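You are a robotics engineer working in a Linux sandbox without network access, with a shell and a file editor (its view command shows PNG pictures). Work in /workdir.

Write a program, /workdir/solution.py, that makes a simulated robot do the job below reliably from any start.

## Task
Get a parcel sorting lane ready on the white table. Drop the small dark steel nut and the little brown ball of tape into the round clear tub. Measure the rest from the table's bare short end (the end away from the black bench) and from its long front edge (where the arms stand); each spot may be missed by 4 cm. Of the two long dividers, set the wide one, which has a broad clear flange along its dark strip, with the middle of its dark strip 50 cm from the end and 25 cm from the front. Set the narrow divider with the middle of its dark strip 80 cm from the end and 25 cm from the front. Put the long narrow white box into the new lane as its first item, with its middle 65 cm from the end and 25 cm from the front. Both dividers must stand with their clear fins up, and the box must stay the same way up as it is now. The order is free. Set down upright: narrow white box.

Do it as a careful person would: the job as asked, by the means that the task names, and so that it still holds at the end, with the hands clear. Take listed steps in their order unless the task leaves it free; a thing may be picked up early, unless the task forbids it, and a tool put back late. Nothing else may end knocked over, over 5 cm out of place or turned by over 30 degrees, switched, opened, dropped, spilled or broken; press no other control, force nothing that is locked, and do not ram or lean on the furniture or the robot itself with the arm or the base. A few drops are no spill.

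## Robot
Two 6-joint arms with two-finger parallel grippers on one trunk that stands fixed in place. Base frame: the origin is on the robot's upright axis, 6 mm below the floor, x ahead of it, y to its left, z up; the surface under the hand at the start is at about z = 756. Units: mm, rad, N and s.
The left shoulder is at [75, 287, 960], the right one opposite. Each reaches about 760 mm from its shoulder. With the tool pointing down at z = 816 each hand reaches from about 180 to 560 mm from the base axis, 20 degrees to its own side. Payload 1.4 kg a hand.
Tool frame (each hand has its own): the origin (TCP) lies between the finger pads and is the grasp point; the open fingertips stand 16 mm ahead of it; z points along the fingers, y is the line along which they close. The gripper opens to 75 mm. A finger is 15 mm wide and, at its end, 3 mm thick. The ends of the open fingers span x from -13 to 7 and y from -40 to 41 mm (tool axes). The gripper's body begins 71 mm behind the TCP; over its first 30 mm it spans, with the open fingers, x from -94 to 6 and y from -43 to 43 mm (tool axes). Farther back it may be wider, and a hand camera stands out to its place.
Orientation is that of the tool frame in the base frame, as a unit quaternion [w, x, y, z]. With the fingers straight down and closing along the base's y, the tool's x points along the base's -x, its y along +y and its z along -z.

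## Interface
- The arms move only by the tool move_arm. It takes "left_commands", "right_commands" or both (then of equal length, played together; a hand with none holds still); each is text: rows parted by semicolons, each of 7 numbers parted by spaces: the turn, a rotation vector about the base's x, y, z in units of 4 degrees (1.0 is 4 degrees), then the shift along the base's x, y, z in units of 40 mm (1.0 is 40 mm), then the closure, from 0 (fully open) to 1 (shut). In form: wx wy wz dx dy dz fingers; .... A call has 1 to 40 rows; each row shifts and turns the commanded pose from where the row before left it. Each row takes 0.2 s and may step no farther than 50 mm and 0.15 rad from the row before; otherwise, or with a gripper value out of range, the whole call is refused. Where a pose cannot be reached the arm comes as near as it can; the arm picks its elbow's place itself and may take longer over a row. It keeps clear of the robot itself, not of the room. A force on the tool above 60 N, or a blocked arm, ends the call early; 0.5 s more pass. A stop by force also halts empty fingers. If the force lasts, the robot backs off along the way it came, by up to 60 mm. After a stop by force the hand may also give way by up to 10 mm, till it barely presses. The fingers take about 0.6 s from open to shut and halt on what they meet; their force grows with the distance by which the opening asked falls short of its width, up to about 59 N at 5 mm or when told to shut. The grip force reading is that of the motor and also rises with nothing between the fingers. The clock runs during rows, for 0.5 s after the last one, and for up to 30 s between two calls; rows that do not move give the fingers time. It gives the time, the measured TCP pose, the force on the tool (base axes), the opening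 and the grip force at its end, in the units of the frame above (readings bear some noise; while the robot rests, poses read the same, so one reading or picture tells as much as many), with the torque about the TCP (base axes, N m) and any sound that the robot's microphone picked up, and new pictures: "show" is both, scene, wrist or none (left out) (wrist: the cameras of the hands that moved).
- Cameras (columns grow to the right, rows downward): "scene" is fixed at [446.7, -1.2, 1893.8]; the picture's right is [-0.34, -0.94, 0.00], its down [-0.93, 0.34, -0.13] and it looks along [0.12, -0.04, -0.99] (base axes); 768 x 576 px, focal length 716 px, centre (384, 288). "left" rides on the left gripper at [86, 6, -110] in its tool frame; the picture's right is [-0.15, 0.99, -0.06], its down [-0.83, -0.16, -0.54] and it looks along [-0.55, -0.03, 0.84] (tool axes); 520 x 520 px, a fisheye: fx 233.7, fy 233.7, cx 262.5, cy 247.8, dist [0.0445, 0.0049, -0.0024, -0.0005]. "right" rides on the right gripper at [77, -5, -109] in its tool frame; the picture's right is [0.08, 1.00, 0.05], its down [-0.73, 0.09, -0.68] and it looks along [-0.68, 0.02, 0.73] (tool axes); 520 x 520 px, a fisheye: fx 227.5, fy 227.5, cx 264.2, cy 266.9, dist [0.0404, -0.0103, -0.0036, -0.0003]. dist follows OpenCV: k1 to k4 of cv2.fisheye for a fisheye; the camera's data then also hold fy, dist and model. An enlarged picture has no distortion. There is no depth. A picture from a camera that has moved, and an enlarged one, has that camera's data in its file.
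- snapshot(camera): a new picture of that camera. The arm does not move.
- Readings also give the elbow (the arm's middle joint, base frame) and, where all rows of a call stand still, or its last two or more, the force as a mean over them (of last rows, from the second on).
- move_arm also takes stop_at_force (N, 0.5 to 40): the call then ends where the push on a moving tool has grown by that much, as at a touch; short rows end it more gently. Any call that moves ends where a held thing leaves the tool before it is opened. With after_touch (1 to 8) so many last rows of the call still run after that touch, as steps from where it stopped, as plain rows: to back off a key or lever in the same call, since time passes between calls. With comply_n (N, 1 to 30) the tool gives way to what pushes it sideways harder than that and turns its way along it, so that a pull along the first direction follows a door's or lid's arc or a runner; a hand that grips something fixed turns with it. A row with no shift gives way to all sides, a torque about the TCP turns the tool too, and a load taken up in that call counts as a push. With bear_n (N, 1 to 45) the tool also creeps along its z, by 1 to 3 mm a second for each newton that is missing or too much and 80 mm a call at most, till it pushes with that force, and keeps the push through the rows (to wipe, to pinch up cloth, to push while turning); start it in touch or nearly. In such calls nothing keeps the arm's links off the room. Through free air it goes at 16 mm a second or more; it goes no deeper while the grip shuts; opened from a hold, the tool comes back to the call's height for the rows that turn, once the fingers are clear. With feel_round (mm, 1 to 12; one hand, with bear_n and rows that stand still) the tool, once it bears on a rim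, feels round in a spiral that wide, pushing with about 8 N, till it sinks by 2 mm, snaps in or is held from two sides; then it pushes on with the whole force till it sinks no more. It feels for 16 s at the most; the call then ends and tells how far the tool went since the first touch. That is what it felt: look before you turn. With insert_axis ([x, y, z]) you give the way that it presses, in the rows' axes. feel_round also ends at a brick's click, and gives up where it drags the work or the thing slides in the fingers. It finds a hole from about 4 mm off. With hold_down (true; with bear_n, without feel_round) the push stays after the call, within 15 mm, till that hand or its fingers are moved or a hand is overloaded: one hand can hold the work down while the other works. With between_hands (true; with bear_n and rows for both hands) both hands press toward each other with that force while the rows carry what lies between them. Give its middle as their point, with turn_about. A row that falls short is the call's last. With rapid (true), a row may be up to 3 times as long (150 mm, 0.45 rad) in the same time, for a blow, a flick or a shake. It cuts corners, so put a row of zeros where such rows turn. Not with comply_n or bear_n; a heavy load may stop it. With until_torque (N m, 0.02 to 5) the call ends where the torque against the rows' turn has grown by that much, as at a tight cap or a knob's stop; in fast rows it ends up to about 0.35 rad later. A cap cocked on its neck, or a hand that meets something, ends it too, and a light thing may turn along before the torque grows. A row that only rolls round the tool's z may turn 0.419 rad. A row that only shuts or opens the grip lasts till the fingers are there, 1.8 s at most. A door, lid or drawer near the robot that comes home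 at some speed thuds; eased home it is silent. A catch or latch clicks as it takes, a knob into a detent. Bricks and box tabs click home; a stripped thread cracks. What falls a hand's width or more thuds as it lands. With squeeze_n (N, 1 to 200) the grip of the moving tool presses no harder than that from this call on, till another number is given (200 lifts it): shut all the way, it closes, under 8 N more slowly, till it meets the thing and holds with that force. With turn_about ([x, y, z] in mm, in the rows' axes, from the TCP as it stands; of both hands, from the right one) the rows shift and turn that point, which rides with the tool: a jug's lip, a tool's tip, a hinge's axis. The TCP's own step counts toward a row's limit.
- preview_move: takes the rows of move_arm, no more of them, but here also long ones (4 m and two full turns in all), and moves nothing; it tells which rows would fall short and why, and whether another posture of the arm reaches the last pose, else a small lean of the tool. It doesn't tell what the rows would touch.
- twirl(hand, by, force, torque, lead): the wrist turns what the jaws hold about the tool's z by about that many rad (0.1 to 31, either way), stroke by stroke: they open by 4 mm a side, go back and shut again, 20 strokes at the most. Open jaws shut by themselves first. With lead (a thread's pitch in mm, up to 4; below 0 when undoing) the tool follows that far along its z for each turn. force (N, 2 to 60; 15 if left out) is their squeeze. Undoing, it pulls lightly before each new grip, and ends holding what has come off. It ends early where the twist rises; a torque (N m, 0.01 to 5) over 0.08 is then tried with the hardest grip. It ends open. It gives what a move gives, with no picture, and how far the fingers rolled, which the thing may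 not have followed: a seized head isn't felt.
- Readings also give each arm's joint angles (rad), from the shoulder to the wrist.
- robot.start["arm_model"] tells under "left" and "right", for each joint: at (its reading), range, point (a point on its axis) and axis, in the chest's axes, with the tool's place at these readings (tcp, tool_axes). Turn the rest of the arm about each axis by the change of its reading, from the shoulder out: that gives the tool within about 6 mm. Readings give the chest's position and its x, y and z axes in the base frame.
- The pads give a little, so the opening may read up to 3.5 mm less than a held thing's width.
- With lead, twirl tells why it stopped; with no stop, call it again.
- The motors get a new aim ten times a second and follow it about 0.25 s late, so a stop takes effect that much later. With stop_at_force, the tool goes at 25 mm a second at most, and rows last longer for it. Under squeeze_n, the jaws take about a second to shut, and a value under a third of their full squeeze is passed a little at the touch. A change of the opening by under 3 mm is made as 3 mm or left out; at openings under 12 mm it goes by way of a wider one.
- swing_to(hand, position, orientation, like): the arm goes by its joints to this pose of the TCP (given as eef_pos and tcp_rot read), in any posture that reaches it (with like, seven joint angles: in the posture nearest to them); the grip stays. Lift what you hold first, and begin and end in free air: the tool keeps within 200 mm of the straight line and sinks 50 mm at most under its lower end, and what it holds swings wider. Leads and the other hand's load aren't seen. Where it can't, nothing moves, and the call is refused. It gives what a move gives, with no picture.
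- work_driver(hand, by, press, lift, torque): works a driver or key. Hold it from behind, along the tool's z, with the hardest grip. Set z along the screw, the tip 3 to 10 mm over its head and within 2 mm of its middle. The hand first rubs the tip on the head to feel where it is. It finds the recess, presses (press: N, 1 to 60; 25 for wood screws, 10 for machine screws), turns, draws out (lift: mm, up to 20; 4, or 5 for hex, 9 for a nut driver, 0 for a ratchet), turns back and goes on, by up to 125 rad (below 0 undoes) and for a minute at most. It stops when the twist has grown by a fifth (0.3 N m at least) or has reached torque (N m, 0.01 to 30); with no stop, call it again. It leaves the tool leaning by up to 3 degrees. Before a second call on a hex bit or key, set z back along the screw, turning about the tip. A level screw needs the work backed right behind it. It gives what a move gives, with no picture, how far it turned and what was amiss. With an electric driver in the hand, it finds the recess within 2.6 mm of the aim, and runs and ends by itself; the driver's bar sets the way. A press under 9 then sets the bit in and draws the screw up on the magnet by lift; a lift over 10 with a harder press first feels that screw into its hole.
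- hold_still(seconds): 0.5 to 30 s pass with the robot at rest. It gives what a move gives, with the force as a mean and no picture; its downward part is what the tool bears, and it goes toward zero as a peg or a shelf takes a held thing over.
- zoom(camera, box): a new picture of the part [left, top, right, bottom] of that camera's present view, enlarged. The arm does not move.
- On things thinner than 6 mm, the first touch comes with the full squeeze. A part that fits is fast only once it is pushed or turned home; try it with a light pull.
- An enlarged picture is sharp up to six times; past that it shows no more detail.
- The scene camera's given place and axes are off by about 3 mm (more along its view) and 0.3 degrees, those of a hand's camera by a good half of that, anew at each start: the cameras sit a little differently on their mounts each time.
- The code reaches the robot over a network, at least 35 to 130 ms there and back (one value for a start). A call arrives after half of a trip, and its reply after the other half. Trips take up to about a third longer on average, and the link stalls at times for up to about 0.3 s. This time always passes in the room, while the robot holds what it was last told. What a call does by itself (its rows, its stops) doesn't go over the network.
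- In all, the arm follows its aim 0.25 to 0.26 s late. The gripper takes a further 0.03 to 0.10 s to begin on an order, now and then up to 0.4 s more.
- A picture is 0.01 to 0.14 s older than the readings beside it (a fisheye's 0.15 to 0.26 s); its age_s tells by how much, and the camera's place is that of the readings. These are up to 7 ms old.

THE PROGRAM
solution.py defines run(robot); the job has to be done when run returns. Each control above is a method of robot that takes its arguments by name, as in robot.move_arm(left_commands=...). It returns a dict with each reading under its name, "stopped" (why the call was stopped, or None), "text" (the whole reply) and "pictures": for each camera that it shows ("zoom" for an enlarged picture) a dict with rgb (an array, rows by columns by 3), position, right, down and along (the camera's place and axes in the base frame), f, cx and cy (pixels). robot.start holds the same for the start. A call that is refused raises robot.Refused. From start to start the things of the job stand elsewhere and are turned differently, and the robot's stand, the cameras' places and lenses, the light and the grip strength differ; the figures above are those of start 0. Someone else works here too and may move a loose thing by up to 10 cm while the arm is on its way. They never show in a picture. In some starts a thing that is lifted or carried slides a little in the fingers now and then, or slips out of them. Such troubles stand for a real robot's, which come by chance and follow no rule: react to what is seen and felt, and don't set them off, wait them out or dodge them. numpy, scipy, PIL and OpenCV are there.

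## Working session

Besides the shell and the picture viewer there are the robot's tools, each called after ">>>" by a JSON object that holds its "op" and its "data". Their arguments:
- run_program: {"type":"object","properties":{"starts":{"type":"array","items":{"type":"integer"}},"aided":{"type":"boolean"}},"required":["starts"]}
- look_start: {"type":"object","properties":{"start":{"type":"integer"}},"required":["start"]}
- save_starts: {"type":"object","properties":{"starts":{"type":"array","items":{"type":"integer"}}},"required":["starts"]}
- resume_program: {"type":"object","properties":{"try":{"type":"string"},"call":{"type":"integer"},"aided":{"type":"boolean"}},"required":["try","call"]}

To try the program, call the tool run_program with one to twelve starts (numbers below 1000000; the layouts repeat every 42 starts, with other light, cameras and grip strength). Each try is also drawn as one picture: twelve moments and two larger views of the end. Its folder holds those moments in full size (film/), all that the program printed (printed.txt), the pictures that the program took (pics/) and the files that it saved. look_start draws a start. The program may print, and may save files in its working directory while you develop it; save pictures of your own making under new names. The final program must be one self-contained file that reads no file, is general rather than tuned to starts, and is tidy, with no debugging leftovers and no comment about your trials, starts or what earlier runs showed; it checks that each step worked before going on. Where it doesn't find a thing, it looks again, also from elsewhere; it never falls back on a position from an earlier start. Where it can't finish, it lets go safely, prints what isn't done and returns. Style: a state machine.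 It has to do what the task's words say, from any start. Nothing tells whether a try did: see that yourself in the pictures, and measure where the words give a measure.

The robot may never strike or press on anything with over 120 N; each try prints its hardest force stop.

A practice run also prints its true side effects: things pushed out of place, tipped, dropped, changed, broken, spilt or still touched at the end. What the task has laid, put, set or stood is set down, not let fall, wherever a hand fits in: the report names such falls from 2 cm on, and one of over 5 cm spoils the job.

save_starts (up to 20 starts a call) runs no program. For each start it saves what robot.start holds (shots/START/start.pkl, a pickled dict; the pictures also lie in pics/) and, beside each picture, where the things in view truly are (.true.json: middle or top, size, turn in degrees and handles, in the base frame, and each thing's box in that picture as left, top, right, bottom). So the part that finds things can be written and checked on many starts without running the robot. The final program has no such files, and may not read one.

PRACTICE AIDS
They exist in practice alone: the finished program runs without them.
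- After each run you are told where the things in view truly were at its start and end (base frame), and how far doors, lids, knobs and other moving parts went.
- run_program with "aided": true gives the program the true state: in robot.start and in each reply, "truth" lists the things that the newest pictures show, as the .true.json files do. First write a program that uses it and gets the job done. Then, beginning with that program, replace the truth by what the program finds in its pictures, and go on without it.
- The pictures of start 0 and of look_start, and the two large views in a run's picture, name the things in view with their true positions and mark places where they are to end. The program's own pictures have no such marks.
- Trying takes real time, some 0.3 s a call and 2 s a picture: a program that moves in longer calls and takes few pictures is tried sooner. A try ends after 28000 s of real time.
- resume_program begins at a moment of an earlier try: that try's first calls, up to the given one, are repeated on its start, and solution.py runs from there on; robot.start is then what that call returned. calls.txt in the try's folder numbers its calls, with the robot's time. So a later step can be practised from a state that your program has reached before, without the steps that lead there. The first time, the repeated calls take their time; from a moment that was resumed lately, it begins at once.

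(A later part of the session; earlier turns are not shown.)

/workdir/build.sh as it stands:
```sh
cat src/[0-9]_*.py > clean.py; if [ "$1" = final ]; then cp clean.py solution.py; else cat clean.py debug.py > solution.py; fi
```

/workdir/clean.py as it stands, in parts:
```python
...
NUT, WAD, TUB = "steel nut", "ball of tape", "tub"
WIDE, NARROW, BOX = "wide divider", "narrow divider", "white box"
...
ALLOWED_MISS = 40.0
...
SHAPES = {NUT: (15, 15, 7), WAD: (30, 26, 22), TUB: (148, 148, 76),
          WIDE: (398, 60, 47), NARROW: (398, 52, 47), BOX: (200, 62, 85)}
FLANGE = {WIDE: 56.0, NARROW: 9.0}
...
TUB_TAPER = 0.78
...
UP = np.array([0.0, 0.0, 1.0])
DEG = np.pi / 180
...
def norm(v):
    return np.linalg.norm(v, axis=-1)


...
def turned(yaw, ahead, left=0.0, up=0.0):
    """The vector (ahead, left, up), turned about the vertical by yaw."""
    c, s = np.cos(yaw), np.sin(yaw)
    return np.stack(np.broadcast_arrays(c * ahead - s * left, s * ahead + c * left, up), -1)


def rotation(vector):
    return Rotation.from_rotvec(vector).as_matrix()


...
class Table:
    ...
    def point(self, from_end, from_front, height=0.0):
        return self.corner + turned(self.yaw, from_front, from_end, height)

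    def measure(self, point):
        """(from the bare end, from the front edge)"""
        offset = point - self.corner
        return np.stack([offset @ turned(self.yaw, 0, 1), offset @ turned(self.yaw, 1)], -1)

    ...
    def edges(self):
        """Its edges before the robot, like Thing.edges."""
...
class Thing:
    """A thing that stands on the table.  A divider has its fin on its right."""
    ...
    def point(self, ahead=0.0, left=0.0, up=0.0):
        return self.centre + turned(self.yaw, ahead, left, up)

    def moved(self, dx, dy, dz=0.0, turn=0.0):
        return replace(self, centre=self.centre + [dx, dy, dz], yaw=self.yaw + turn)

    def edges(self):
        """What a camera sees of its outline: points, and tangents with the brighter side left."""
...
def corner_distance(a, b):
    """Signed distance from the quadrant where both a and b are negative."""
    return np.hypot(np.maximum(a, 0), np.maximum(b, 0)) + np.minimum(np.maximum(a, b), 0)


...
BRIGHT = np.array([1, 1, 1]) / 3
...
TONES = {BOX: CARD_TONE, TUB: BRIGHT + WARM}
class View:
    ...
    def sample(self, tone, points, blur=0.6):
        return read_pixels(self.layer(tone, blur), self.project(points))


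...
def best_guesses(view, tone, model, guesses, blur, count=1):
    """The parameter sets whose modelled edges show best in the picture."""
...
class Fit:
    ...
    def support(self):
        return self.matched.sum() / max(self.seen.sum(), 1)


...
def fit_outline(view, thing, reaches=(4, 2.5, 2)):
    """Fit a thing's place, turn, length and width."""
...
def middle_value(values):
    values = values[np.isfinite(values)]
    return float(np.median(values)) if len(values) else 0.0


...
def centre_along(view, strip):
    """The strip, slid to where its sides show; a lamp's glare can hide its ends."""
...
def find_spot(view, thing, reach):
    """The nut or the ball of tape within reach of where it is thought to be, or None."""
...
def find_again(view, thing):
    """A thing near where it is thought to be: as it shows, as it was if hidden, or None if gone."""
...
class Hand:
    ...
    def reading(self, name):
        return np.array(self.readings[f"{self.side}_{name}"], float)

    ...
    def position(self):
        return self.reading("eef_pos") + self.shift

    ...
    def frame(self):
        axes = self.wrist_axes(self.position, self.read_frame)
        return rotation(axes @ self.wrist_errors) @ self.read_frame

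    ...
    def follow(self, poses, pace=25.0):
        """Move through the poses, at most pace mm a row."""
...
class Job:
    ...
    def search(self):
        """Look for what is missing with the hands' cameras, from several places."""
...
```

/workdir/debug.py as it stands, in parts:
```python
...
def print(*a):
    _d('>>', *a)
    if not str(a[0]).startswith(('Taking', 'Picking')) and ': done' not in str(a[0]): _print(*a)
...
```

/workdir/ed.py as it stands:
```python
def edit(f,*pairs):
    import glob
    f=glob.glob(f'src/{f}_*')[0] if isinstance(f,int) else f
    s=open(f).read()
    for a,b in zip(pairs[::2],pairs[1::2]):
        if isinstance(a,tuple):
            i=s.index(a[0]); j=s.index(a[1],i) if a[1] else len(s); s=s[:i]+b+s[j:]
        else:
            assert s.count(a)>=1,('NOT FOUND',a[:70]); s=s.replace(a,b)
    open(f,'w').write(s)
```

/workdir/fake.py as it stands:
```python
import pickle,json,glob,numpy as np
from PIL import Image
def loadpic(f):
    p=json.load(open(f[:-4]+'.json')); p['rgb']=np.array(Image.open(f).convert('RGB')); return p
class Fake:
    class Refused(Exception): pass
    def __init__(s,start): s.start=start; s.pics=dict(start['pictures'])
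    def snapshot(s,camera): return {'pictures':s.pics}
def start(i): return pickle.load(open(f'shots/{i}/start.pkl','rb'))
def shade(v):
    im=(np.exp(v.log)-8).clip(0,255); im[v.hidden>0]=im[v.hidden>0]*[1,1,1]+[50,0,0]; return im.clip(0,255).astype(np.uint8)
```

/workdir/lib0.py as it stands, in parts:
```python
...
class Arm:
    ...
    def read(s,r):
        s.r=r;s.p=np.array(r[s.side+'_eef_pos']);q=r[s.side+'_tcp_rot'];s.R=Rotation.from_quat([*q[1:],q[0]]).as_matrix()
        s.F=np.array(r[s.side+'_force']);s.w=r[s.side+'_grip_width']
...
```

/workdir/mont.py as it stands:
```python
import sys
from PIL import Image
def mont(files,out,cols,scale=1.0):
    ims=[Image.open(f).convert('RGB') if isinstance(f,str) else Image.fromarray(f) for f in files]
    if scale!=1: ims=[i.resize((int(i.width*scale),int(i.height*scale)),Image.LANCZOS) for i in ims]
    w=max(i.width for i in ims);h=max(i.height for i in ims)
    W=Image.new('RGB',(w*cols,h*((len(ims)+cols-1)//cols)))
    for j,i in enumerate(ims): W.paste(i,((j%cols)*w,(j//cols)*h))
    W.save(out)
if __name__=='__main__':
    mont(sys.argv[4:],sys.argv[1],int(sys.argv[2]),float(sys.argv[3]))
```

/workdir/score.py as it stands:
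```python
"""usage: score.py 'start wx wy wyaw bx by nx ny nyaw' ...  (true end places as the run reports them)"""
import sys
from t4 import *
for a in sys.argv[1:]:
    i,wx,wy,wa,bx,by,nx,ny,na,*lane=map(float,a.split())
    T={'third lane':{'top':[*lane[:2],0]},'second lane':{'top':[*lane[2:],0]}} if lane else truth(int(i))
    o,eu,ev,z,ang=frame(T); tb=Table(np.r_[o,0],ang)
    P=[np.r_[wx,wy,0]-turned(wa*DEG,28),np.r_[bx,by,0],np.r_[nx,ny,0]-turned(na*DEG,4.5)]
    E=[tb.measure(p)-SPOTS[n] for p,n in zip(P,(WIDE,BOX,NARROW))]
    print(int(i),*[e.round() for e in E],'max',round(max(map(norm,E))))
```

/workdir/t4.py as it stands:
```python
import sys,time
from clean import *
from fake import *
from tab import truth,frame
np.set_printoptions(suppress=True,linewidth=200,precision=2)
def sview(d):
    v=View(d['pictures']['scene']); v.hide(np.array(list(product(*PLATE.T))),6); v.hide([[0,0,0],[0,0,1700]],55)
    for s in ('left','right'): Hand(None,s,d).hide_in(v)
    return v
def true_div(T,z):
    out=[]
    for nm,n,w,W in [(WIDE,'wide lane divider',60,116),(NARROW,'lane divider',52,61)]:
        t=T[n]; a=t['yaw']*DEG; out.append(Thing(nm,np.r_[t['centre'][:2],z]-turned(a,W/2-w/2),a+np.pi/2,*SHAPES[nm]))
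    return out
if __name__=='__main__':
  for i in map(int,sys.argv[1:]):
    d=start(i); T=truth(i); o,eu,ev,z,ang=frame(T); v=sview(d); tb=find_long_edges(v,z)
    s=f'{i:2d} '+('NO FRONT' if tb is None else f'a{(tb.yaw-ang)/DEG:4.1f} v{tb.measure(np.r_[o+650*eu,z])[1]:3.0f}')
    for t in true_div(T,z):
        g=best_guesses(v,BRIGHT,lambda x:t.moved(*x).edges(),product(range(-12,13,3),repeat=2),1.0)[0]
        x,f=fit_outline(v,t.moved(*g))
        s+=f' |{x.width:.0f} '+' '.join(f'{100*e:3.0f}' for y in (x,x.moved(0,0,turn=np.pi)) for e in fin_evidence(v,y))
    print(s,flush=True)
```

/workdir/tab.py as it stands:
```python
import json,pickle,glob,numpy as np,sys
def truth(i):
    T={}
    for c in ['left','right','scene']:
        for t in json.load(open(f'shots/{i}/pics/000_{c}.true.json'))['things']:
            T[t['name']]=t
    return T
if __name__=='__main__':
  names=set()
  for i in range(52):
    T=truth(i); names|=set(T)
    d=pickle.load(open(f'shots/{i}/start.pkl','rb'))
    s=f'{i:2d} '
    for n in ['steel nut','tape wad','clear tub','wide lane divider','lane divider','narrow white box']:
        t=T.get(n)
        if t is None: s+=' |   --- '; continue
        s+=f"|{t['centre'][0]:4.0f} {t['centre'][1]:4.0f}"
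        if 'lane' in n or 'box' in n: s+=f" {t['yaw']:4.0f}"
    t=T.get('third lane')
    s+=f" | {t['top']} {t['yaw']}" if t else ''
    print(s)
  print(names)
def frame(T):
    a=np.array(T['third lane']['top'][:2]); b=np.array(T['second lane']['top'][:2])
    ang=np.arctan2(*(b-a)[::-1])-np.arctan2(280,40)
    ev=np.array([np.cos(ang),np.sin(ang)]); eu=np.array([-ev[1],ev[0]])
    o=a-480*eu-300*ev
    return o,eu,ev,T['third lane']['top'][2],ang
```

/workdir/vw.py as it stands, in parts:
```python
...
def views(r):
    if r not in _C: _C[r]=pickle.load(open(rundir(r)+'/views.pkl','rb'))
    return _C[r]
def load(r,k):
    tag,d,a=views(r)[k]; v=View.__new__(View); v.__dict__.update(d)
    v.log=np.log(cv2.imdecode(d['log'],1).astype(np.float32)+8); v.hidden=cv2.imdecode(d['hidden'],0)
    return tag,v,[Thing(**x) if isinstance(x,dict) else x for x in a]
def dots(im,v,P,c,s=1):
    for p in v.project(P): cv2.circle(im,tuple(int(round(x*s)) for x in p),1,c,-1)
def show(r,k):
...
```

View /workdir/view/a.png

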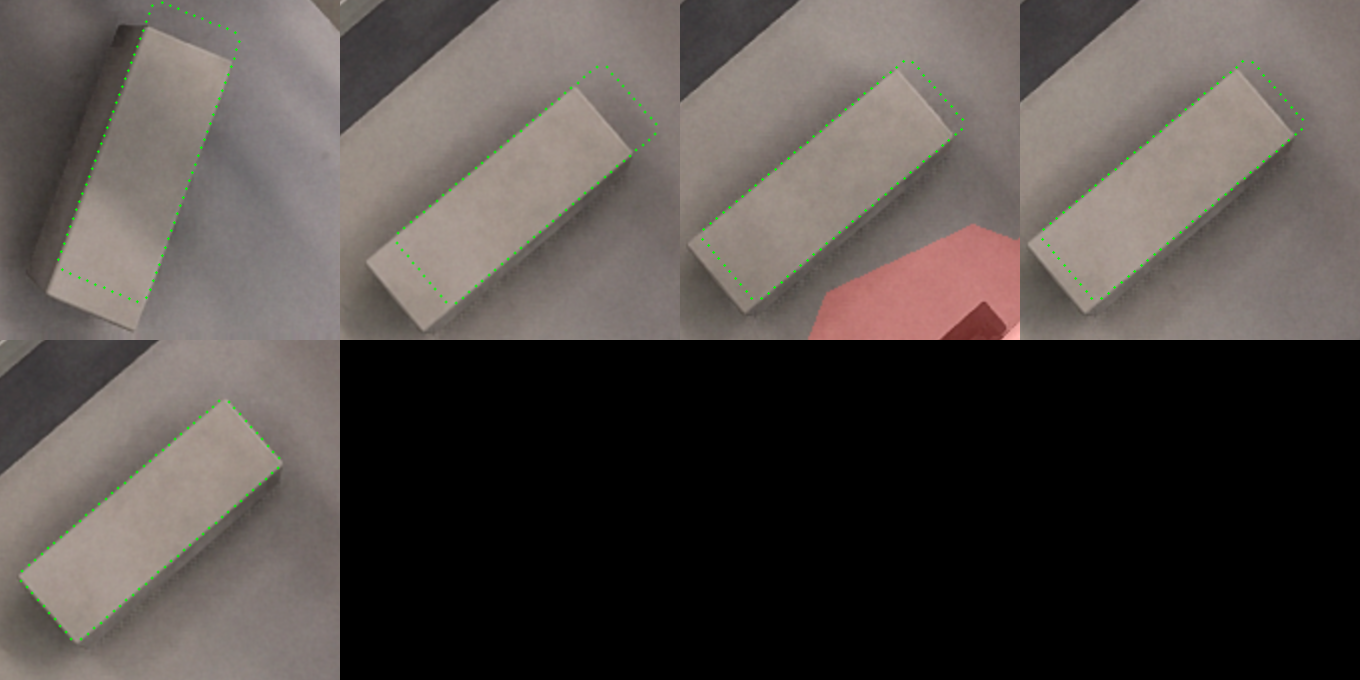

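```bash
cd /workdir && python - <<'E'
from ed import edit
edit(2,('    shifts = product(range(-12, 13, 4), repeat=2)','\n\ndef find_close'),'''    if np.isnan(view.sample(BRIGHT, thing.edges()[0][None])).mean() > 0.5:
        return thing
    reach = 120 if thing.name == BOX else 12
    shifts = [turned(thing.yaw, *shift)
              for shift in product(range(-reach, reach + 1, 4), range(-12, 13, 4))]
    shift = best_guesses(view, TONES.get(thing.name, BRIGHT), lambda x: thing.moved(*x).edges(),
                         shifts, 1.2)[0]
    found, fit = fit_outline(view, thing.moved(*shift))
    if thing.name in FLANGE:
        found, fit = fit_outline(view, centre_along(view, found))
    ends = abs(found.edges()[1] @ turned(found.yaw, 1)) < 0.5
    if thing.name == BOX and fit.matched[ends].sum() < 0.3 * fit.seen[ends].sum():
        return None
    return found if fit.support > 0.55 and abs(found.length - thing.length) < 12 else None
''',
'range(-20, 21, 4), [10, 15, 5, 0.05, 1.5]','range(-24, 25, 4), [10, 15, 5, 0.05, 1.5]')
edit(5,'hand.follow(poses[first:first + 5], 24)','hand.follow(poses[first:first + 5], 15 if self.name == BOX else 24)')
E
sh build.sh; python - <<'E'
from vw import *
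for r in ['012_9','012_7','012_4','010_31','012_2','012_3']:
  for k,x in enumerate(views(r)):
    if x[0]=='again' and x[2][0]['name']==BOX:
      tag,v,a=load(r,k); t=a[0]; f=find_again(v,t); print(r,k,f and (f.centre-t.centre,fit_outline(v,f)[1].support.round(2)))
E
```

```text
012_9 19 (array([26.8,  0.6,  0. ]), np.float64(1.0))
012_9 22 (array([ 6.9, 29.3,  0. ]), np.float64(1.0))
012_9 23 (array([19.9, 15.9,  0. ]), np.float64(1.0))
012_9 24 (array([20., 16.,  0.]), np.float64(1.0))
012_9 27 (array([12.6,  9.3,  0. ]), np.float64(1.0))
012_7 20 (array([16.6,  3.6,  0. ]), np.float64(0.87))
012_7 23 (array([ 2.6, -5.9,  0. ]), np.float64(0.61))
012_4 20 (array([-20.1,  11.9,   0. ]), np.float64(1.0))
012_4 23 (array([ 2. , 14.7,  0. ]), np.float64(1.0))
010_31 17 None
010_31 20 None
010_31 23 (array([ 12. , -16.8,   0. ]), np.float64(1.0))
012_3 25 (array([8.7, 1.1, 0. ]), np.float64(1.0))
```

>>> {"op": "run_program", "data": {"starts": [6,8,10,12,13,14,15,16]}}

```text
start 6: the program ran to its end; ended at 353 s after 209 calls; force stops 0; side effects: none; picture: runs/013_start6/film.png
truly, at the start (base frame, mm): clear tub middle [549.0, -431.0, 794.0], turned -171.0 degrees; tape wad middle [374.0, -123.0, 766.0], turned -4.0 degrees; wide lane divider middle [562.0, 27.0, 780.0], turned 107.0 degrees; third lane top [527.0, -189.0, 757.0], turned -87.0 degrees; narrow white box middle [650.0, 329.0, 800.0], turned 90.0 degrees; second lane edge top [451.0, -53.0, 757.0], turned -87.0 degrees; lane divider middle [521.0, 209.0, 780.0], turned -88.0 degrees; second lane top [554.0, 92.0, 757.0], turned -87.0 degrees
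truly, at the end (base frame, mm): steel nut middle [510.0, -426.0, 764.0], turned -15.0 degrees; clear tub middle [548.0, -431.0, 794.0], turned -171.0 degrees; tape wad middle [564.0, -421.0, 768.0], turned 180.0 degrees; wide lane divider middle [480.0, -143.0, 780.0], turned 93.0 degrees; third lane top [527.0, -189.0, 757.0], turned -87.0 degrees; narrow white box middle [467.0, -30.0, 800.0], turned 93.0 degrees; second lane edge top [451.0, -53.0, 757.0], turned -87.0 degrees; lane divider middle [471.0, 118.0, 780.0], turned -87.0 degrees; second lane top [554.0, 92.0, 757.0], turned -87.0 degrees
PINCH: the fingers, 0.0 mm apart, do not hold the steel nut
PINCH: the hand's camera does not see the steel nut
wide [501. 259.]-180 narro[794. 262.]-0 white[644. 251.]-180 tub[237. 315.]-3 tub:['ball of tape', 'steel nut'] [3, 1, 1, 1, 1] cpu 26

start 8: the program ran to its end; ended at 311 s after 181 calls; force stops 0; side effects: none; picture: runs/013_start8/film.png
truly, at the start (base frame, mm): steel nut middle [568.0, -152.0, 751.0], turned -142.0 degrees; clear tub middle [555.0, -425.0, 784.0], turned -157.0 degrees; tape wad middle [563.0, -278.0, 757.0], turned 22.0 degrees; wide lane divider middle [524.0, 77.0, 771.0], turned -90.0 degrees; third lane top [466.0, -228.0, 748.0], turned -91.0 degrees; narrow white box middle [452.0, 339.0, 789.0], turned 57.0 degrees; second lane edge top [398.0, -86.0, 748.0], turned -91.0 degrees; lane divider middle [525.0, 169.0, 771.0], turned -91.0 degrees; second lane top [511.0, 52.0, 748.0], turned -91.0 degrees
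truly, at the end (base frame, mm): steel nut middle [516.0, -409.0, 755.0], turned 88.0 degrees; clear tub middle [555.0, -425.0, 784.0], turned -157.0 degrees; tape wad middle [590.0, -425.0, 762.0], turned -70.0 degrees; wide lane divider middle [420.0, -225.0, 771.0], turned -91.0 degrees; third lane top [466.0, -228.0, 748.0], turned -91.0 degrees; narrow white box middle [422.0, -29.0, 789.0], turned 89.0 degrees; second lane edge top [398.0, -86.0, 748.0], turned -91.0 degrees; lane divider middle [422.0, 106.0, 771.0], turned -92.0 degrees; second lane top [511.0, 52.0, 748.0], turned -91.0 degrees
PINCH: the hand's camera does not see the steel nut
wide [500. 255.]0 narro[804. 251.]-1 white[668. 254.]180 tub[277. 393.]1 tub:['ball of tape', 'steel nut'] [2, 1, 1, 1, 1] cpu 24

start 10: the program ran to its end; ended at 326 s after 203 calls; force stops 0; side effects: none; picture: runs/013_start10/film.png
truly, at the start (base frame, mm): clear tub middle [567.0, -443.0, 782.0], turned 154.0 degrees; tape wad middle [453.0, -267.0, 752.0], turned -86.0 degrees; wide lane divider middle [653.0, 25.0, 766.0], turned -98.0 degrees; third lane top [533.0, -233.0, 742.0], turned -96.0 degrees; narrow white box middle [692.0, 317.0, 787.0], turned -115.0 degrees; second lane edge top [478.0, -87.0, 742.0], turned -96.0 degrees; lane divider middle [632.0, 157.0, 766.0], turned -96.0 degrees; second lane top [601.0, 42.0, 742.0], turned -96.0 degrees
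truly, at the end (base frame, mm): steel nut middle [590.0, -434.0, 753.0], turned -141.0 degrees; clear tub middle [567.0, -443.0, 782.0], turned 154.0 degrees; tape wad middle [530.0, -464.0, 758.0], turned 154.0 degrees; wide lane divider middle [492.0, -234.0, 766.0], turned -95.0 degrees; third lane top [533.0, -233.0, 742.0], turned -96.0 degrees; narrow white box middle [503.0, -67.0, 787.0], turned -96.0 degrees; second lane edge top [478.0, -87.0, 742.0], turned -96.0 degrees; lane divider middle [514.0, 86.0, 766.0], turned -96.0 degrees; second lane top [601.0, 42.0, 742.0], turned -96.0 degrees
wide [500. 262.]0 narro[796. 253.]-0 white[640. 256.]179 tub[270. 358.]5 tub:['ball of tape', 'steel nut'] [1, 1, 1, 2, 1] cpu 25

start 12: the program ran to its end; ended at 278 s after 170 calls; force stops 0; side effects: none; picture: runs/013_start12/film.png
truly, at the start (base frame, mm): steel nut middle [571.0, -166.0, 757.0], turned 74.0 degrees; clear tub middle [571.0, -377.0, 793.0], turned 101.0 degrees; tape wad middle [393.0, -134.0, 763.0], turned 108.0 degrees; wide lane divider middle [576.0, -21.0, 777.0], turned -86.0 degrees; third lane top [471.0, -226.0, 754.0], turned -96.0 degrees; narrow white box middle [641.0, 318.0, 796.0], turned 59.0 degrees; second lane edge top [416.0, -80.0, 754.0], turned -96.0 degrees; lane divider middle [556.0, 165.0, 777.0], turned -96.0 degrees; second lane top [540.0, 48.0, 754.0], turned -96.0 degrees
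truly, at the end (base frame, mm): steel nut middle [581.0, -372.0, 761.0], turned 52.0 degrees; clear tub middle [571.0, -377.0, 793.0], turned 101.0 degrees; tape wad middle [537.0, -384.0, 764.0], turned 19.0 degrees; wide lane divider middle [424.0, -211.0, 777.0], turned -96.0 degrees; third lane top [471.0, -226.0, 754.0], turned -96.0 degrees; narrow white box middle [444.0, -44.0, 796.0], turned 83.0 degrees; lane divider middle [453.0, 104.0, 777.0], turned -96.0 degrees; second lane top [540.0, 48.0, 754.0], turned -96.0 degrees
wide [512. 257.]0 narro[804. 251.]-0 white[653. 258.]179 tub[335. 422.]6 tub:['ball of tape', 'steel nut'] [1, 1, 1, 1, 1] cpu 23

start 13: the program ran to its end; ended at 326 s after 202 calls; force stops 0; side effects: none; picture: runs/013_start13/film.png
truly, at the start (base frame, mm): steel nut middle [389.0, -172.0, 761.0], turned 40.0 degrees; clear tub middle [535.0, -248.0, 793.0], turned -133.0 degrees; tape wad middle [321.0, -211.0, 767.0], turned -36.0 degrees; wide lane divider middle [416.0, 106.0, 781.0], turned 93.0 degrees; third lane top [550.0, -167.0, 758.0], turned -89.0 degrees; narrow white box middle [512.0, 366.0, 800.0], turned 62.0 degrees; second lane edge top [477.0, -28.0, 758.0], turned -89.0 degrees; lane divider middle [434.0, 229.0, 781.0], turned -89.0 degrees; second lane top [583.0, 114.0, 758.0], turned -89.0 degrees
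truly, at the end (base frame, mm): clear tub middle [535.0, -248.0, 793.0], turned -133.0 degrees; tape wad middle [535.0, -235.0, 767.0], turned -117.0 degrees; wide lane divider middle [494.0, -110.0, 781.0], turned 92.0 degrees; third lane top [550.0, -167.0, 758.0], turned -89.0 degrees; narrow white box middle [498.0, -3.0, 800.0], turned 92.0 degrees; lane divider middle [498.0, 144.0, 781.0], turned -88.0 degrees; second lane top [583.0, 114.0, 758.0], turned -89.0 degrees
wide [512. 250.]-180 narro[797. 260.]0 white[647. 256.]-180 tub[400. 290.]-1 tub:['ball of tape', 'steel nut'] [1, 1, 1, 2, 1] cpu 26

start 14: the program ran to its end; ended at 290 s after 167 calls; force stops 0; side effects: none; picture: runs/013_start14/film.png
truly, at the start (base frame, mm): steel nut middle [530.0, -250.0, 760.0], turned -76.0 degrees; clear tub middle [517.0, -391.0, 797.0], turned -142.0 degrees; tape wad middle [385.0, -92.0, 767.0], turned -124.0 degrees; wide lane divider middle [575.0, 54.0, 780.0], turned -90.0 degrees; third lane top [486.0, -209.0, 757.0], turned -92.0 degrees; narrow white box middle [552.0, 343.0, 797.0], turned -25.0 degrees; second lane edge top [421.0, -66.0, 757.0], turned -92.0 degrees; lane divider middle [538.0, 188.0, 780.0], turned -92.0 degrees; second lane top [536.0, 70.0, 757.0], turned -92.0 degrees
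truly, at the end (base frame, mm): steel nut middle [543.0, -427.0, 764.0], turned -29.0 degrees; clear tub middle [517.0, -391.0, 797.0], turned -142.0 degrees; tape wad middle [502.0, -366.0, 771.0], turned -16.0 degrees; wide lane divider middle [447.0, -207.0, 780.0], turned -92.0 degrees; third lane top [486.0, -209.0, 757.0], turned -92.0 degrees; narrow white box middle [437.0, -45.0, 797.0], turned -92.0 degrees; lane divider middle [436.0, 105.0, 780.0], turned -92.0 degrees; second lane top [536.0, 70.0, 757.0], turned -92.0 degrees
wide [506. 265.]0 narro[794. 249.]0 white[642. 250.]-0 tub[294. 342.]2 tub:['ball of tape', 'steel nut'] [1, 1, 1, 1, 1] cpu 24

start 15: the program ran to its end; ended at 362 s after 221 calls; force stops 0; side effects: none; picture: runs/013_start15/film.png
truly, at the start (base frame, mm): steel nut middle [238.0, -255.0, 745.0], turned 31.0 degrees; clear tub middle [399.0, -453.0, 777.0], turned 180.0 degrees; tape wad middle [234.0, -88.0, 751.0], turned -115.0 degrees; wide lane divider middle [402.0, 49.0, 765.0], turned -96.0 degrees; third lane top [475.0, -267.0, 742.0], turned -97.0 degrees; narrow white box middle [462.0, 286.0, 784.0], turned -146.0 degrees; second lane edge top [422.0, -120.0, 742.0], turned -97.0 degrees; lane divider middle [413.0, 141.0, 765.0], turned -97.0 degrees; second lane top [548.0, 6.0, 742.0], turned -97.0 degrees
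truly, at the end (base frame, mm): steel nut middle [400.0, -454.0, 749.0], turned -11.0 degrees; clear tub middle [399.0, -453.0, 777.0], turned 180.0 degrees; tape wad middle [444.0, -451.0, 754.0], turned 71.0 degrees; wide lane divider middle [419.0, -261.0, 765.0], turned -97.0 degrees; third lane top [475.0, -267.0, 742.0], turned -97.0 degrees; narrow white box middle [443.0, -95.0, 784.0], turned -97.0 degrees; lane divider middle [466.0, 61.0, 765.0], turned -97.0 degrees; second lane top [548.0, 6.0, 742.0], turned -97.0 degrees
Looking for the table's bare end
PINCH: the hand's camera does not see the steel nut
wide [499. 246.]0 narro[800. 255.]-0 white[641. 249.]180 tub[283. 249.]7 tub:['ball of tape', 'steel nut'] [2, 1, 1, 2, 1] cpu 28

start 16: the program ran to its end; ended at 423 s after 239 calls; force stops 0; side effects: none; picture: runs/013_start16/film.png
truly, at the start (base frame, mm): clear tub middle [596.0, -492.0, 784.0], turned -121.0 degrees; tape wad middle [462.0, -207.0, 757.0], turned 71.0 degrees; wide lane divider middle [661.0, 40.0, 771.0], turned -94.0 degrees; third lane top [536.0, -257.0, 747.0], turned -94.0 degrees; narrow white box middle [654.0, 302.0, 790.0], turned 137.0 degrees; second lane edge top [477.0, -112.0, 747.0], turned -94.0 degrees; lane divider middle [668.0, 132.0, 771.0], turned -95.0 degrees; second lane top [598.0, 19.0, 747.0], turned -94.0 degrees
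truly, at the end (base frame, mm): steel nut middle [632.0, -503.0, 754.0], turned 8.0 degrees; clear tub middle [596.0, -492.0, 784.0], turned -121.0 degrees; tape wad middle [599.0, -522.0, 759.0], turned 128.0 degrees; wide lane divider middle [479.0, -258.0, 771.0], turned -94.0 degrees; third lane top [536.0, -257.0, 747.0], turned -94.0 degrees; narrow white box middle [498.0, -86.0, 790.0], turned 82.0 degrees; second lane edge top [477.0, -112.0, 747.0], turned -94.0 degrees; lane divider middle [511.0, 65.0, 771.0], turned -95.0 degrees; second lane top [598.0, 19.0, 747.0], turned -94.0 degrees
GRASP: the wide divider is not where it was
GRASP: the wide divider is not where it was
GRASP: the wide divider is not where it was
GRASP: the wide divider is not where it was
GRASP: the wide divider is not where it was
GRASP: the wide divider is not where it was
GRASP: the wide divider is not where it was
wide [499. 247.]0 narro[800. 253.]-0 white[645. 251.]-3 tub[250. 381.]5 tub:['ball of tape', 'steel nut'] [1, 1, 9, 1, 1] cpu 31
```

```bash
cd /workdir && python score.py '6 480 -143 93 467 -30 471 118 -87' '8 420 -225 -91 422 -29 422 106 -92' '10 492 -234 -95 503 -67 514 86 -96' '12 424 -211 -96 444 -44 453 104 -96' '13 494 -110 92 498 -3 498 144 -88' '14 447 -207 -92 437 -45 436 105 -92' '15 419 -261 -97 443 -95 466 61 -97' '16 479 -258 -94 498 -86 511 65 -95'; cat > sm.sh <<'E'
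# short log: sm.sh RUN_start [pattern]
grep -E "^ (plan|survey)|^>> [A-Z]{4}|${2:-XXXX}" runs/${1/_/_start}/log.txt | sed -E "s/ tub:.*//; s/stopped in.*hand.:|; the comm.*//g; s/\.([] ])/\1/g; s/ +/ /g; s/'//g" | cut -c1-150
E
for s in 6 8 15; do echo == $s; bash sm.sh 013_$s "spot steel|fingers 0" | sed '/plan/,$d' | sed -E 's/wide.*tub/tub/' | head -14; done; bash sm.sh 013_16 again | sed -n '4,14p'
```

```text
6 [0. 5.] [-8. -3.] [-6.  8.] max 10
8 [10.  4.] [28.  3.] [18.  0.] max 28
10 [3. 9.] [-8.  3.] [-0. -1.] max 9
12 [18.  2.] [8. 4.] [11. -2.] max 18
13 [10. -4.] [-5.  2.] [-3.  6.] max 11
14 [ 9. 11.] [-8. -5.] [ -3. -11.] max 14
15 [ 7. -6.] [-3. -2.] [9. 2.] max 10
16 [ 2. -7.] [-3. -1.] [ 4. -0.] max 7
== 6
 survey 49.6 tub[237 315]-3 ball [551 153]-3 steel[424 388]-3
 spot steel nut [ 4 -4 0] [v6]
 spot steel nut [-3 -2 0] [v7]
 fingers 0 -> 0.0 9.2 [ 610.7 -246.1 771.4]
>> PINCH: the fingers, 0.0 mm apart, do not hold the steel nut
 survey 81.3 tub[237 315]-3 ball [551 153]-3 steel[422 380]-3
 spot steel nut None [v9]
>> PINCH: the hands camera does not see the steel nut
 survey 100.2 tub[237 315]-3 ball [550 153]-3 steel[393 430]-3
 spot steel nut [ 9 -6 0] [v10]
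 spot steel nut [-7 -3 0] [v11]
 spot steel nut [-1 2 0] [v12]
 fingers 0 -> 13.6 17.3 [ 646.4 -277.2 770.9]
 survey 150.9 tub[237 315]-3 ball [551 153]-3
== 8
 survey 48.7 tub[278 393]1 ball [422 398]1 steel[548 402]1
 spot steel nut [ 0 -2 0] [v6]
 spot steel nut None [v7]
>> PINCH: the hands camera does not see the steel nut
 survey 77.1 tub[278 393]1 ball [423 399]1 steel[486 470]1
 spot steel nut [ 0 -1 0] [v8]
 spot steel nut [3 0 0] [v9]
 fingers 0 -> 14.6 20.1 [ 629.6 -216.3 765.4]
 survey 114.2 tub[278 393]1 ball [421 397]1
 fingers 0 -> 26.9 12.2 [ 566.2 -282.8 764.4]
 survey 153.5 tub[277 393]1
== 15
 survey 48.1 tub[-403 249]7 ball [-59 41]7 steel[-229 66]7
 spot steel nut [2 3 0] [v6]
 spot steel nut [-13 1 0] [v7]
 spot steel nut None [v8]
>> PINCH: the hands camera does not see the steel nut
 survey 92.9 tub[283 249]7 ball [626 42]7 steel[507 129]7
 spot steel nut [0 3 0] [v9]
 spot steel nut [2 0 0] [v10]
 fingers 0 -> 14.1 15.9 [ 310.4 -220.4 757 ]
 survey 129.5 tub[283 249]7 ball [626 41]7
 fingers 0 -> 25.3 14.1 [240.3 -92.7 757.3]
 survey 167.8 tub[283 249]7
 plan wide divider right turn 0 back 120 lean 28 roll 0 n 21 to [500 250] lift 22.0 22.0
 again wide divider [17.3 -1.2 0 ] [35/43] [v12]
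>> GRASP: the wide divider is not where it was
 survey 133.2 wide [810 404]1 narro[878 404]-0 white[1044 376]52 tub[250 381]5
 plan wide divider right turn 0 back 120 lean 28 roll 0 n 21 to [500 250] lift 22.0 22.0
 again wide divider [16 -1.1 0 ] [36/43] [v13]
>> GRASP: the wide divider is not where it was
 survey 146.0 wide [810 404]1 narro[878 404]-0 white[1044 376]52 tub[250 381]5
 plan wide divider right turn 0 back 120 lean 28 roll 0 n 21 to [500 250] lift 22.0 22.0
 again wide divider [17.1 -1.2 0 ] [38/43] [v14]
>> GRASP: the wide divider is not where it was
```

```bash
cd /workdir && grep -m1 -B12 "fingers 0" runs/013_start6/log.txt | cut -c1-130;  grep -m1 -B22 "PINCH" runs/013_start15/log.txt | cut -c1-130 | head -12; grep -h " table" runs/013_start{6,8,15}/log.txt; python - <<'E'
from vw import *
ims=[]
for r,k in [('013_6',7),('013_6',12),('013_15',6),('013_15',7),('013_15',8)]:
    _,v,a=load(r,k); im=shade(v); im=(im*(135/np.percentile(im,70))).clip(0,255).astype(np.uint8); dots(im,v,a[0].centre[None],(255,255,0)); ims.append(cv2.resize(im[90:350,135:395],(416,416)))
ims.append(cv2.resize(show('013_16',12),(416,416)))
mont(ims,'view/a.png',3)
E
```

```text
   follow r 8 [ 567.  -249.3  943.7] err [1.5 2.8 4.6] [ 0.7 -0.6 -0.2] w 42.0 F [-8.4 -0.9 -3.4] 
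   follow r 1 [ 583.  -247.7  824.5] err [1.7 0.2 4.3] [-0.2 -0.5 -0.4] w 42.0 F [ 0.7 -0.4  2.2] 
  spot steel nut [ 4. -4.  0.] [v6]
   follow r 1 [ 602.9 -245.7  799.5] err [-1.5  1.8 -2.7] [-0.3 -0.6 -0.1] w 42.0 F [-7.2 -0.1  1. ] 
   follow r 1 [ 602.9 -245.7  777.5] err [-1.2 -1.2  1.1] [-0.4  0.2 -0.3] w 42.0 F [-1.9 -0.2  0.7] 
   follow r 1 [ 602.9 -245.7  769.5] err [-1.  -1.   6.2] [-0.3  0.1 -0. ] w 42.0 F [-6.3 -0.6  4. ] 
   nudge -5.0 [ 601.9 -246.7  775.4] F [-4.5  0.6  4.8]
   nudge -5.0 [ 601.9 -246.7  775.2] F [-4.2  0.4  6.2]
   nudge -5.0 [ 602.  -246.7  774.6] F [-4.1 -0.6  8.3]
   nudge -5.0 [ 602.  -246.8  774.2] F [-5.7 -0.4 10.4]
   nudge 19.5 [ 601.9 -246.9  775.5] F [-6.5 -0.4  4.2]
  spot steel nut [-3. -2.  0.] [v7]
   fingers 0 -> 0.0 9.2 [ 610.7 -246.1  771.4]
   follow r 8 [ 371.9 -581.3  930.9] err [-1.4  3.1  3.8] [-0.2 -0.2 -0.5] w 75.0 F [0.3 0.5 0.4] 
   follow r 8 [  39.3 -534.1  950.9] err [ 1.6 -3.8 -3.5] [-0.  -0.5  1.2] w 75.0 F [-0.6 -3.3  1.4] 
>> Taking the steel nut with the right hand.
   follow r 8 [ 241.9 -263.   930.9] err [ 0.3  3.5 -0.7] [-0.  -0.2 -1. ] w 42.0 F [5.2 1.3 1.7] 
   follow r 1 [ 241.9 -263.   812.9] err [0.5 0.3 0.9] [-0.  -0.2  0.1] w 42.0 F [1.  1.7 1.8] 
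  spot steel nut [2. 3. 0.] [v6]
   follow r 1 [ 241.9 -263.   787.9] err [ 0.4 -0.8  0.3] [-0.1 -0.2  0.3] w 42.0 F [-0.5 -2.   1.6] 
   follow r 1 [ 241.9 -263.   765.9] err [1.1 0.3 0.3] [ 0.1  0.1 -0.1] w 42.0 F [ 0.  -0.2  2.5] 
   follow r 1 [ 241.9 -263.   757.9] err [-0.4 -0.3  0.4] [ 0.1  0.1 -0.1] w 42.0 F [ 0.4 -0.7  2.4] 
   nudge -5.0 [ 241.7 -263.3  757.1] F [-1.8 -1.  12. ]
   nudge -5.0 [ 241.8 -263.5  756.8] F [-1.2  0.2 19.4]
   nudge -5.0 [ 241.6 -263.7  756.2] F [-3.5  0.5 28.8]
 table [ 242.9 -688.7  753.7] 2.96 707 True
 table [ 157.6 -691.2  748. ] -1.25 695 True
 table [204.8 -27.  740.9] -7.05 695 False
>> Looking for the table's bare end
```

View /workdir/view/a.png

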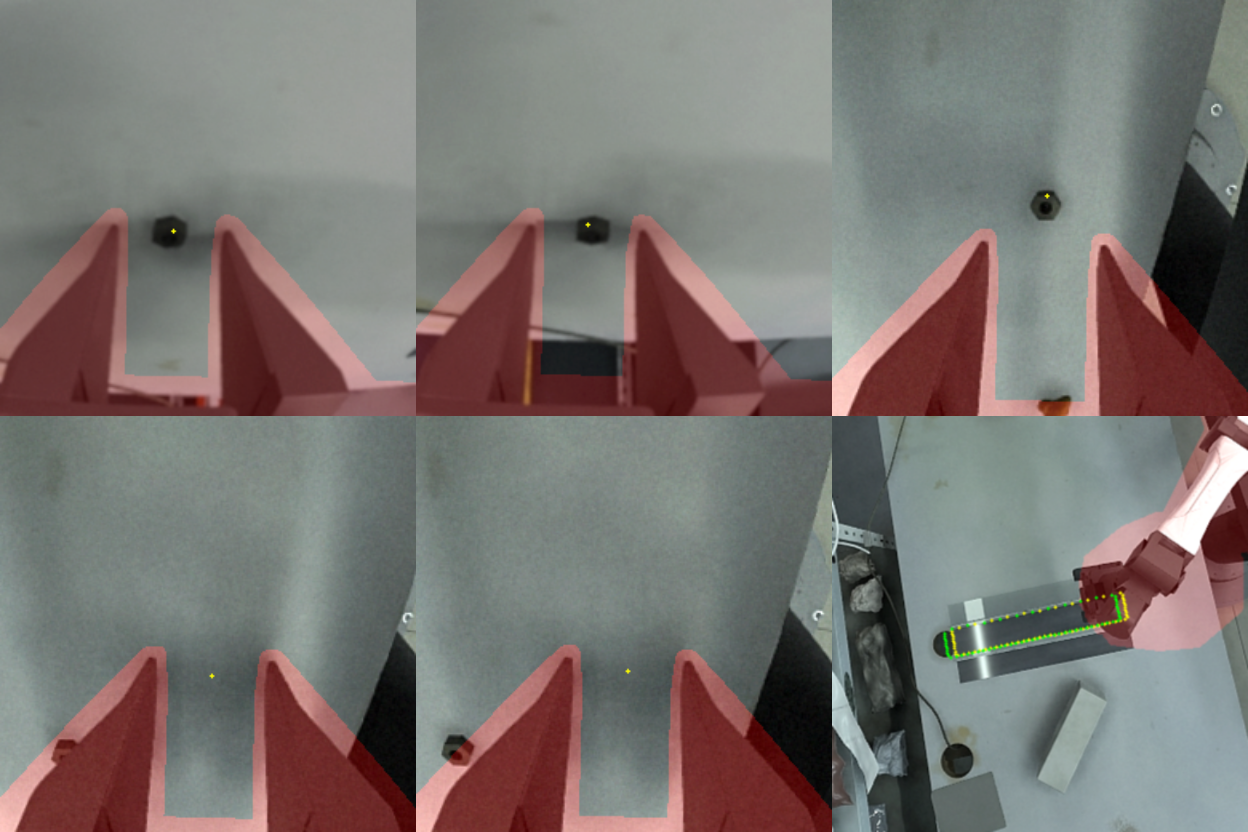

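```bash
cd /workdir && cat > t17.py <<'E'
from t4 import *
import re,glob
for f in sorted(sum([glob.glob(f'runs/{p}_*/log.txt') for p in sys.argv[1:]],[])):
    i=int(re.search(r'start(\d+)',f)[1]); L=open(f).read().split('\n')
    l=[x for x in L if x.startswith(' table')][0]
    if 'False' in l: continue
    n=[float(x) for x in re.findall(r'-?\d+\.?\d*',l)]; tb=Table(np.array(n[:3]),n[3]*DEG,n[4])
    T=truth(i); o,eu,ev,z,ang=frame(T); tt=Table(np.r_[o,z],ang)
    s=[x for x in L if x.startswith(' survey')][0]
    g=lambda k:tb.point(*map(float,re.search(k+r'\[(.*?)\]',s)[1].split()))
    d=lambda p,q:(tt.measure(p)-tt.measure(np.array(q))).round()
    cam=np.array(start(i)['pictures']['scene']['position'])
    print(i,'dz %.1f'%(n[2]-z),'depth',n[4],'end',d(tb.point(0,250),tt.point(0,250)),'tub',d(g('tub'),T['clear tub']['centre']),'narrow',d(g('narro'),true_div(T,z)[1].centre),'cam',tt.measure(cam).round(),round(cam[2]-z))
E
python t17.py 012 013
```

```text
2 dz -3.3 depth 698.0 end [15. -3.] tub [12.  1.] narrow [4. 1.] cam [913. 410.] 995
3 dz -3.8 depth 703.0 end [6. 4.] tub [3. 6.] narrow [ 2. 18.] cam [422. 507.] 1099
4 dz -5.1 depth 705.0 end [-0. -4.] tub [-1.  3.] narrow [-0. -1.] cam [825. 431.] 1158
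7 dz 2.6 depth 694.0 end [-3. -2.] tub [-8. -2.] narrow [-12.   1.] cam [713. 354.] 1157
9 dz 3.1 depth 697.0 end [-3. -2.] tub [-7.  0.] narrow [-9. -1.] cam [789. 306.] 1204
10 dz -1.0 depth 696.0 end [ 2. -1.] tub [-0.  1.] narrow [-0. -2.] cam [685. 339.] 1117
12 dz -1.5 depth 704.0 end [  8. -11.] tub [ 3. -4.] narrow [ 0. -3.] cam [888. 492.] 1060
13 dz -6.1 depth 706.0 end [-11. -11.] tub [-10.  -5.] narrow [-11.  -6.] cam [618. 382.] 1132
14 dz -3.3 depth 705.0 end [ 3. -5.] tub [-2.  0.] narrow [-0.  1.] cam [900. 569.] 1051
16 dz -0.4 depth 699.0 end [ 1. -5.] tub [ 0. -2.] narrow [-4.  1.] cam [733. 330.] 1156
6 dz -3.3 depth 707.0 end [-5. -7.] tub [-5. -4.] narrow [-4. -7.] cam [352. 295.] 1078
8 dz 0.0 depth 695.0 end [10. -0.] tub [3. 2.] narrow [-4.  3.] cam [562. 571.] 1098
```

```bash
cd /workdir && python - <<'E'
from ed import edit
edit(2,'''        if 0.45 < narrow < 1.6 and long < 3.2 and norm(centre - thing.centre) < reach:
''','''        gap = cv2.distanceTransform(cv2.fillPoly(np.ones_like(mask), [outline], 0), cv2.DIST_L2, 3)
        contrast = middle_value(image[gap == 0]) - middle_value(image[abs(gap - 4) < 1])
        if (0.45 < narrow < 1.6 and long < 3.2 and contrast > 0.22      # a shadow is softer
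                and norm(centre - thing.centre) < reach):
''')
edit(3,'''        pressed = 0.0
        while pressed < (9 if self.position[2] < height + 2 else 18):
''','''        pressed = 0.0
        while pressed < (9 if self.position[2] < height + 2 or self.push > 14 else 18):
''',
'''        unloaded = self.reading("force")[2]
''','''        unloaded = self.push
''','if self.reading("force")[2] > max','if self.push > max',
'''    @property
    def read_frame''','''    @property
    def push(self):
        """How hard the tool presses down."""
        return self.reading("force")[2]

    @property
    def read_frame''')
edit(4,'room > -15 and','room > -35 and')
edit(5,'PLAY = 22.0 ','PLAY = 18.0 ',
'''MOST_TRIES = 10 ''','''GOOD_MISS = 17.0            # as measured; this leaves a margin for the cameras' errors
MOST_TRIES = 10 ''',
'max(ALLOWED_MISS / 2, ','max(GOOD_MISS, ',
'''            found = find_again(view, self.things[name])
            if found is None or norm(found.centre - self.things[name].centre) > 12:
''','''            thing = self.things[name]
            found = find_again(view, thing)
            leeway = [35 if name in FLANGE else 12, 12, 12]     # the arm may hide a divider's end
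            if found is None or norm(thing.local(found.centre) / leeway) > 1:
''')
edit(1,'''    def moved(self, dx''','''    def local(self, points):
        """The points as (ahead, left, up) of its centre."""
        return (points - self.centre) @ rotation(self.yaw * UP)

    def moved(self, dx''',
'(eye - self.centre) @ rotation(self.yaw * UP)','self.local(eye)',
('        offset = points - self.centre\n        height = offset','\n\ndef corner_distance'),'''        ahead, left, up = np.moveaxis(self.local(points), -1, 0)
        if self.name in (TUB, NUT, WAD):
            foot = TUB_TAPER if self.name == TUB else 1.0
            radius = self.length / 2 * np.interp(up, [0, self.height], [foot, 1])
            beside = np.hypot(ahead, left) - radius
        else:
            flange = FLANGE.get(self.name, 0.0)
            beside = corner_distance(abs(ahead) - self.length / 2,
                                     abs(left + flange / 2) - (self.width + flange) / 2)
        return corner_distance(beside, up - self.height)
''')
edit(2,'((points - thing.centre) @ rotation(thing.yaw * UP)).T','thing.local(points).T')
E
sh build.sh; python - <<'E'
from vw import *
import os
bad=[];n=0
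for d in sorted(glob.glob('runs/01[023]_*')):
    r=d[5:].replace('_start','_')
    for k,(tag,_,a) in enumerate(views(r)):
        if tag=='spot':
            _,v,a=load(r,k); n+=1
            if not find_spot(v,*a): bad.append(f'{r}:{k}')
print(n,bad)
from t4 import *
bad=[]
for i in range(52):
    T=truth(i); z=frame(T)[3]; v=sview(start(i))
    for nm,tn in [(NUT,'steel nut'),(WAD,'tape wad')]:
        if tn in T and not find_again(v,Thing(nm,np.r_[T[tn]['centre'][:2],z],0,*SHAPES[nm])): bad.append((i,nm,find_spot(v,Thing(nm,np.r_[T[tn]['centre'][:2],z],0,*SHAPES[nm]),25) is not None))
print(bad)
E
```

```text
105 ['010_31:5', '012_2:7', '013_15:7', '013_15:8', '013_6:9', '013_8:7']
[]
```

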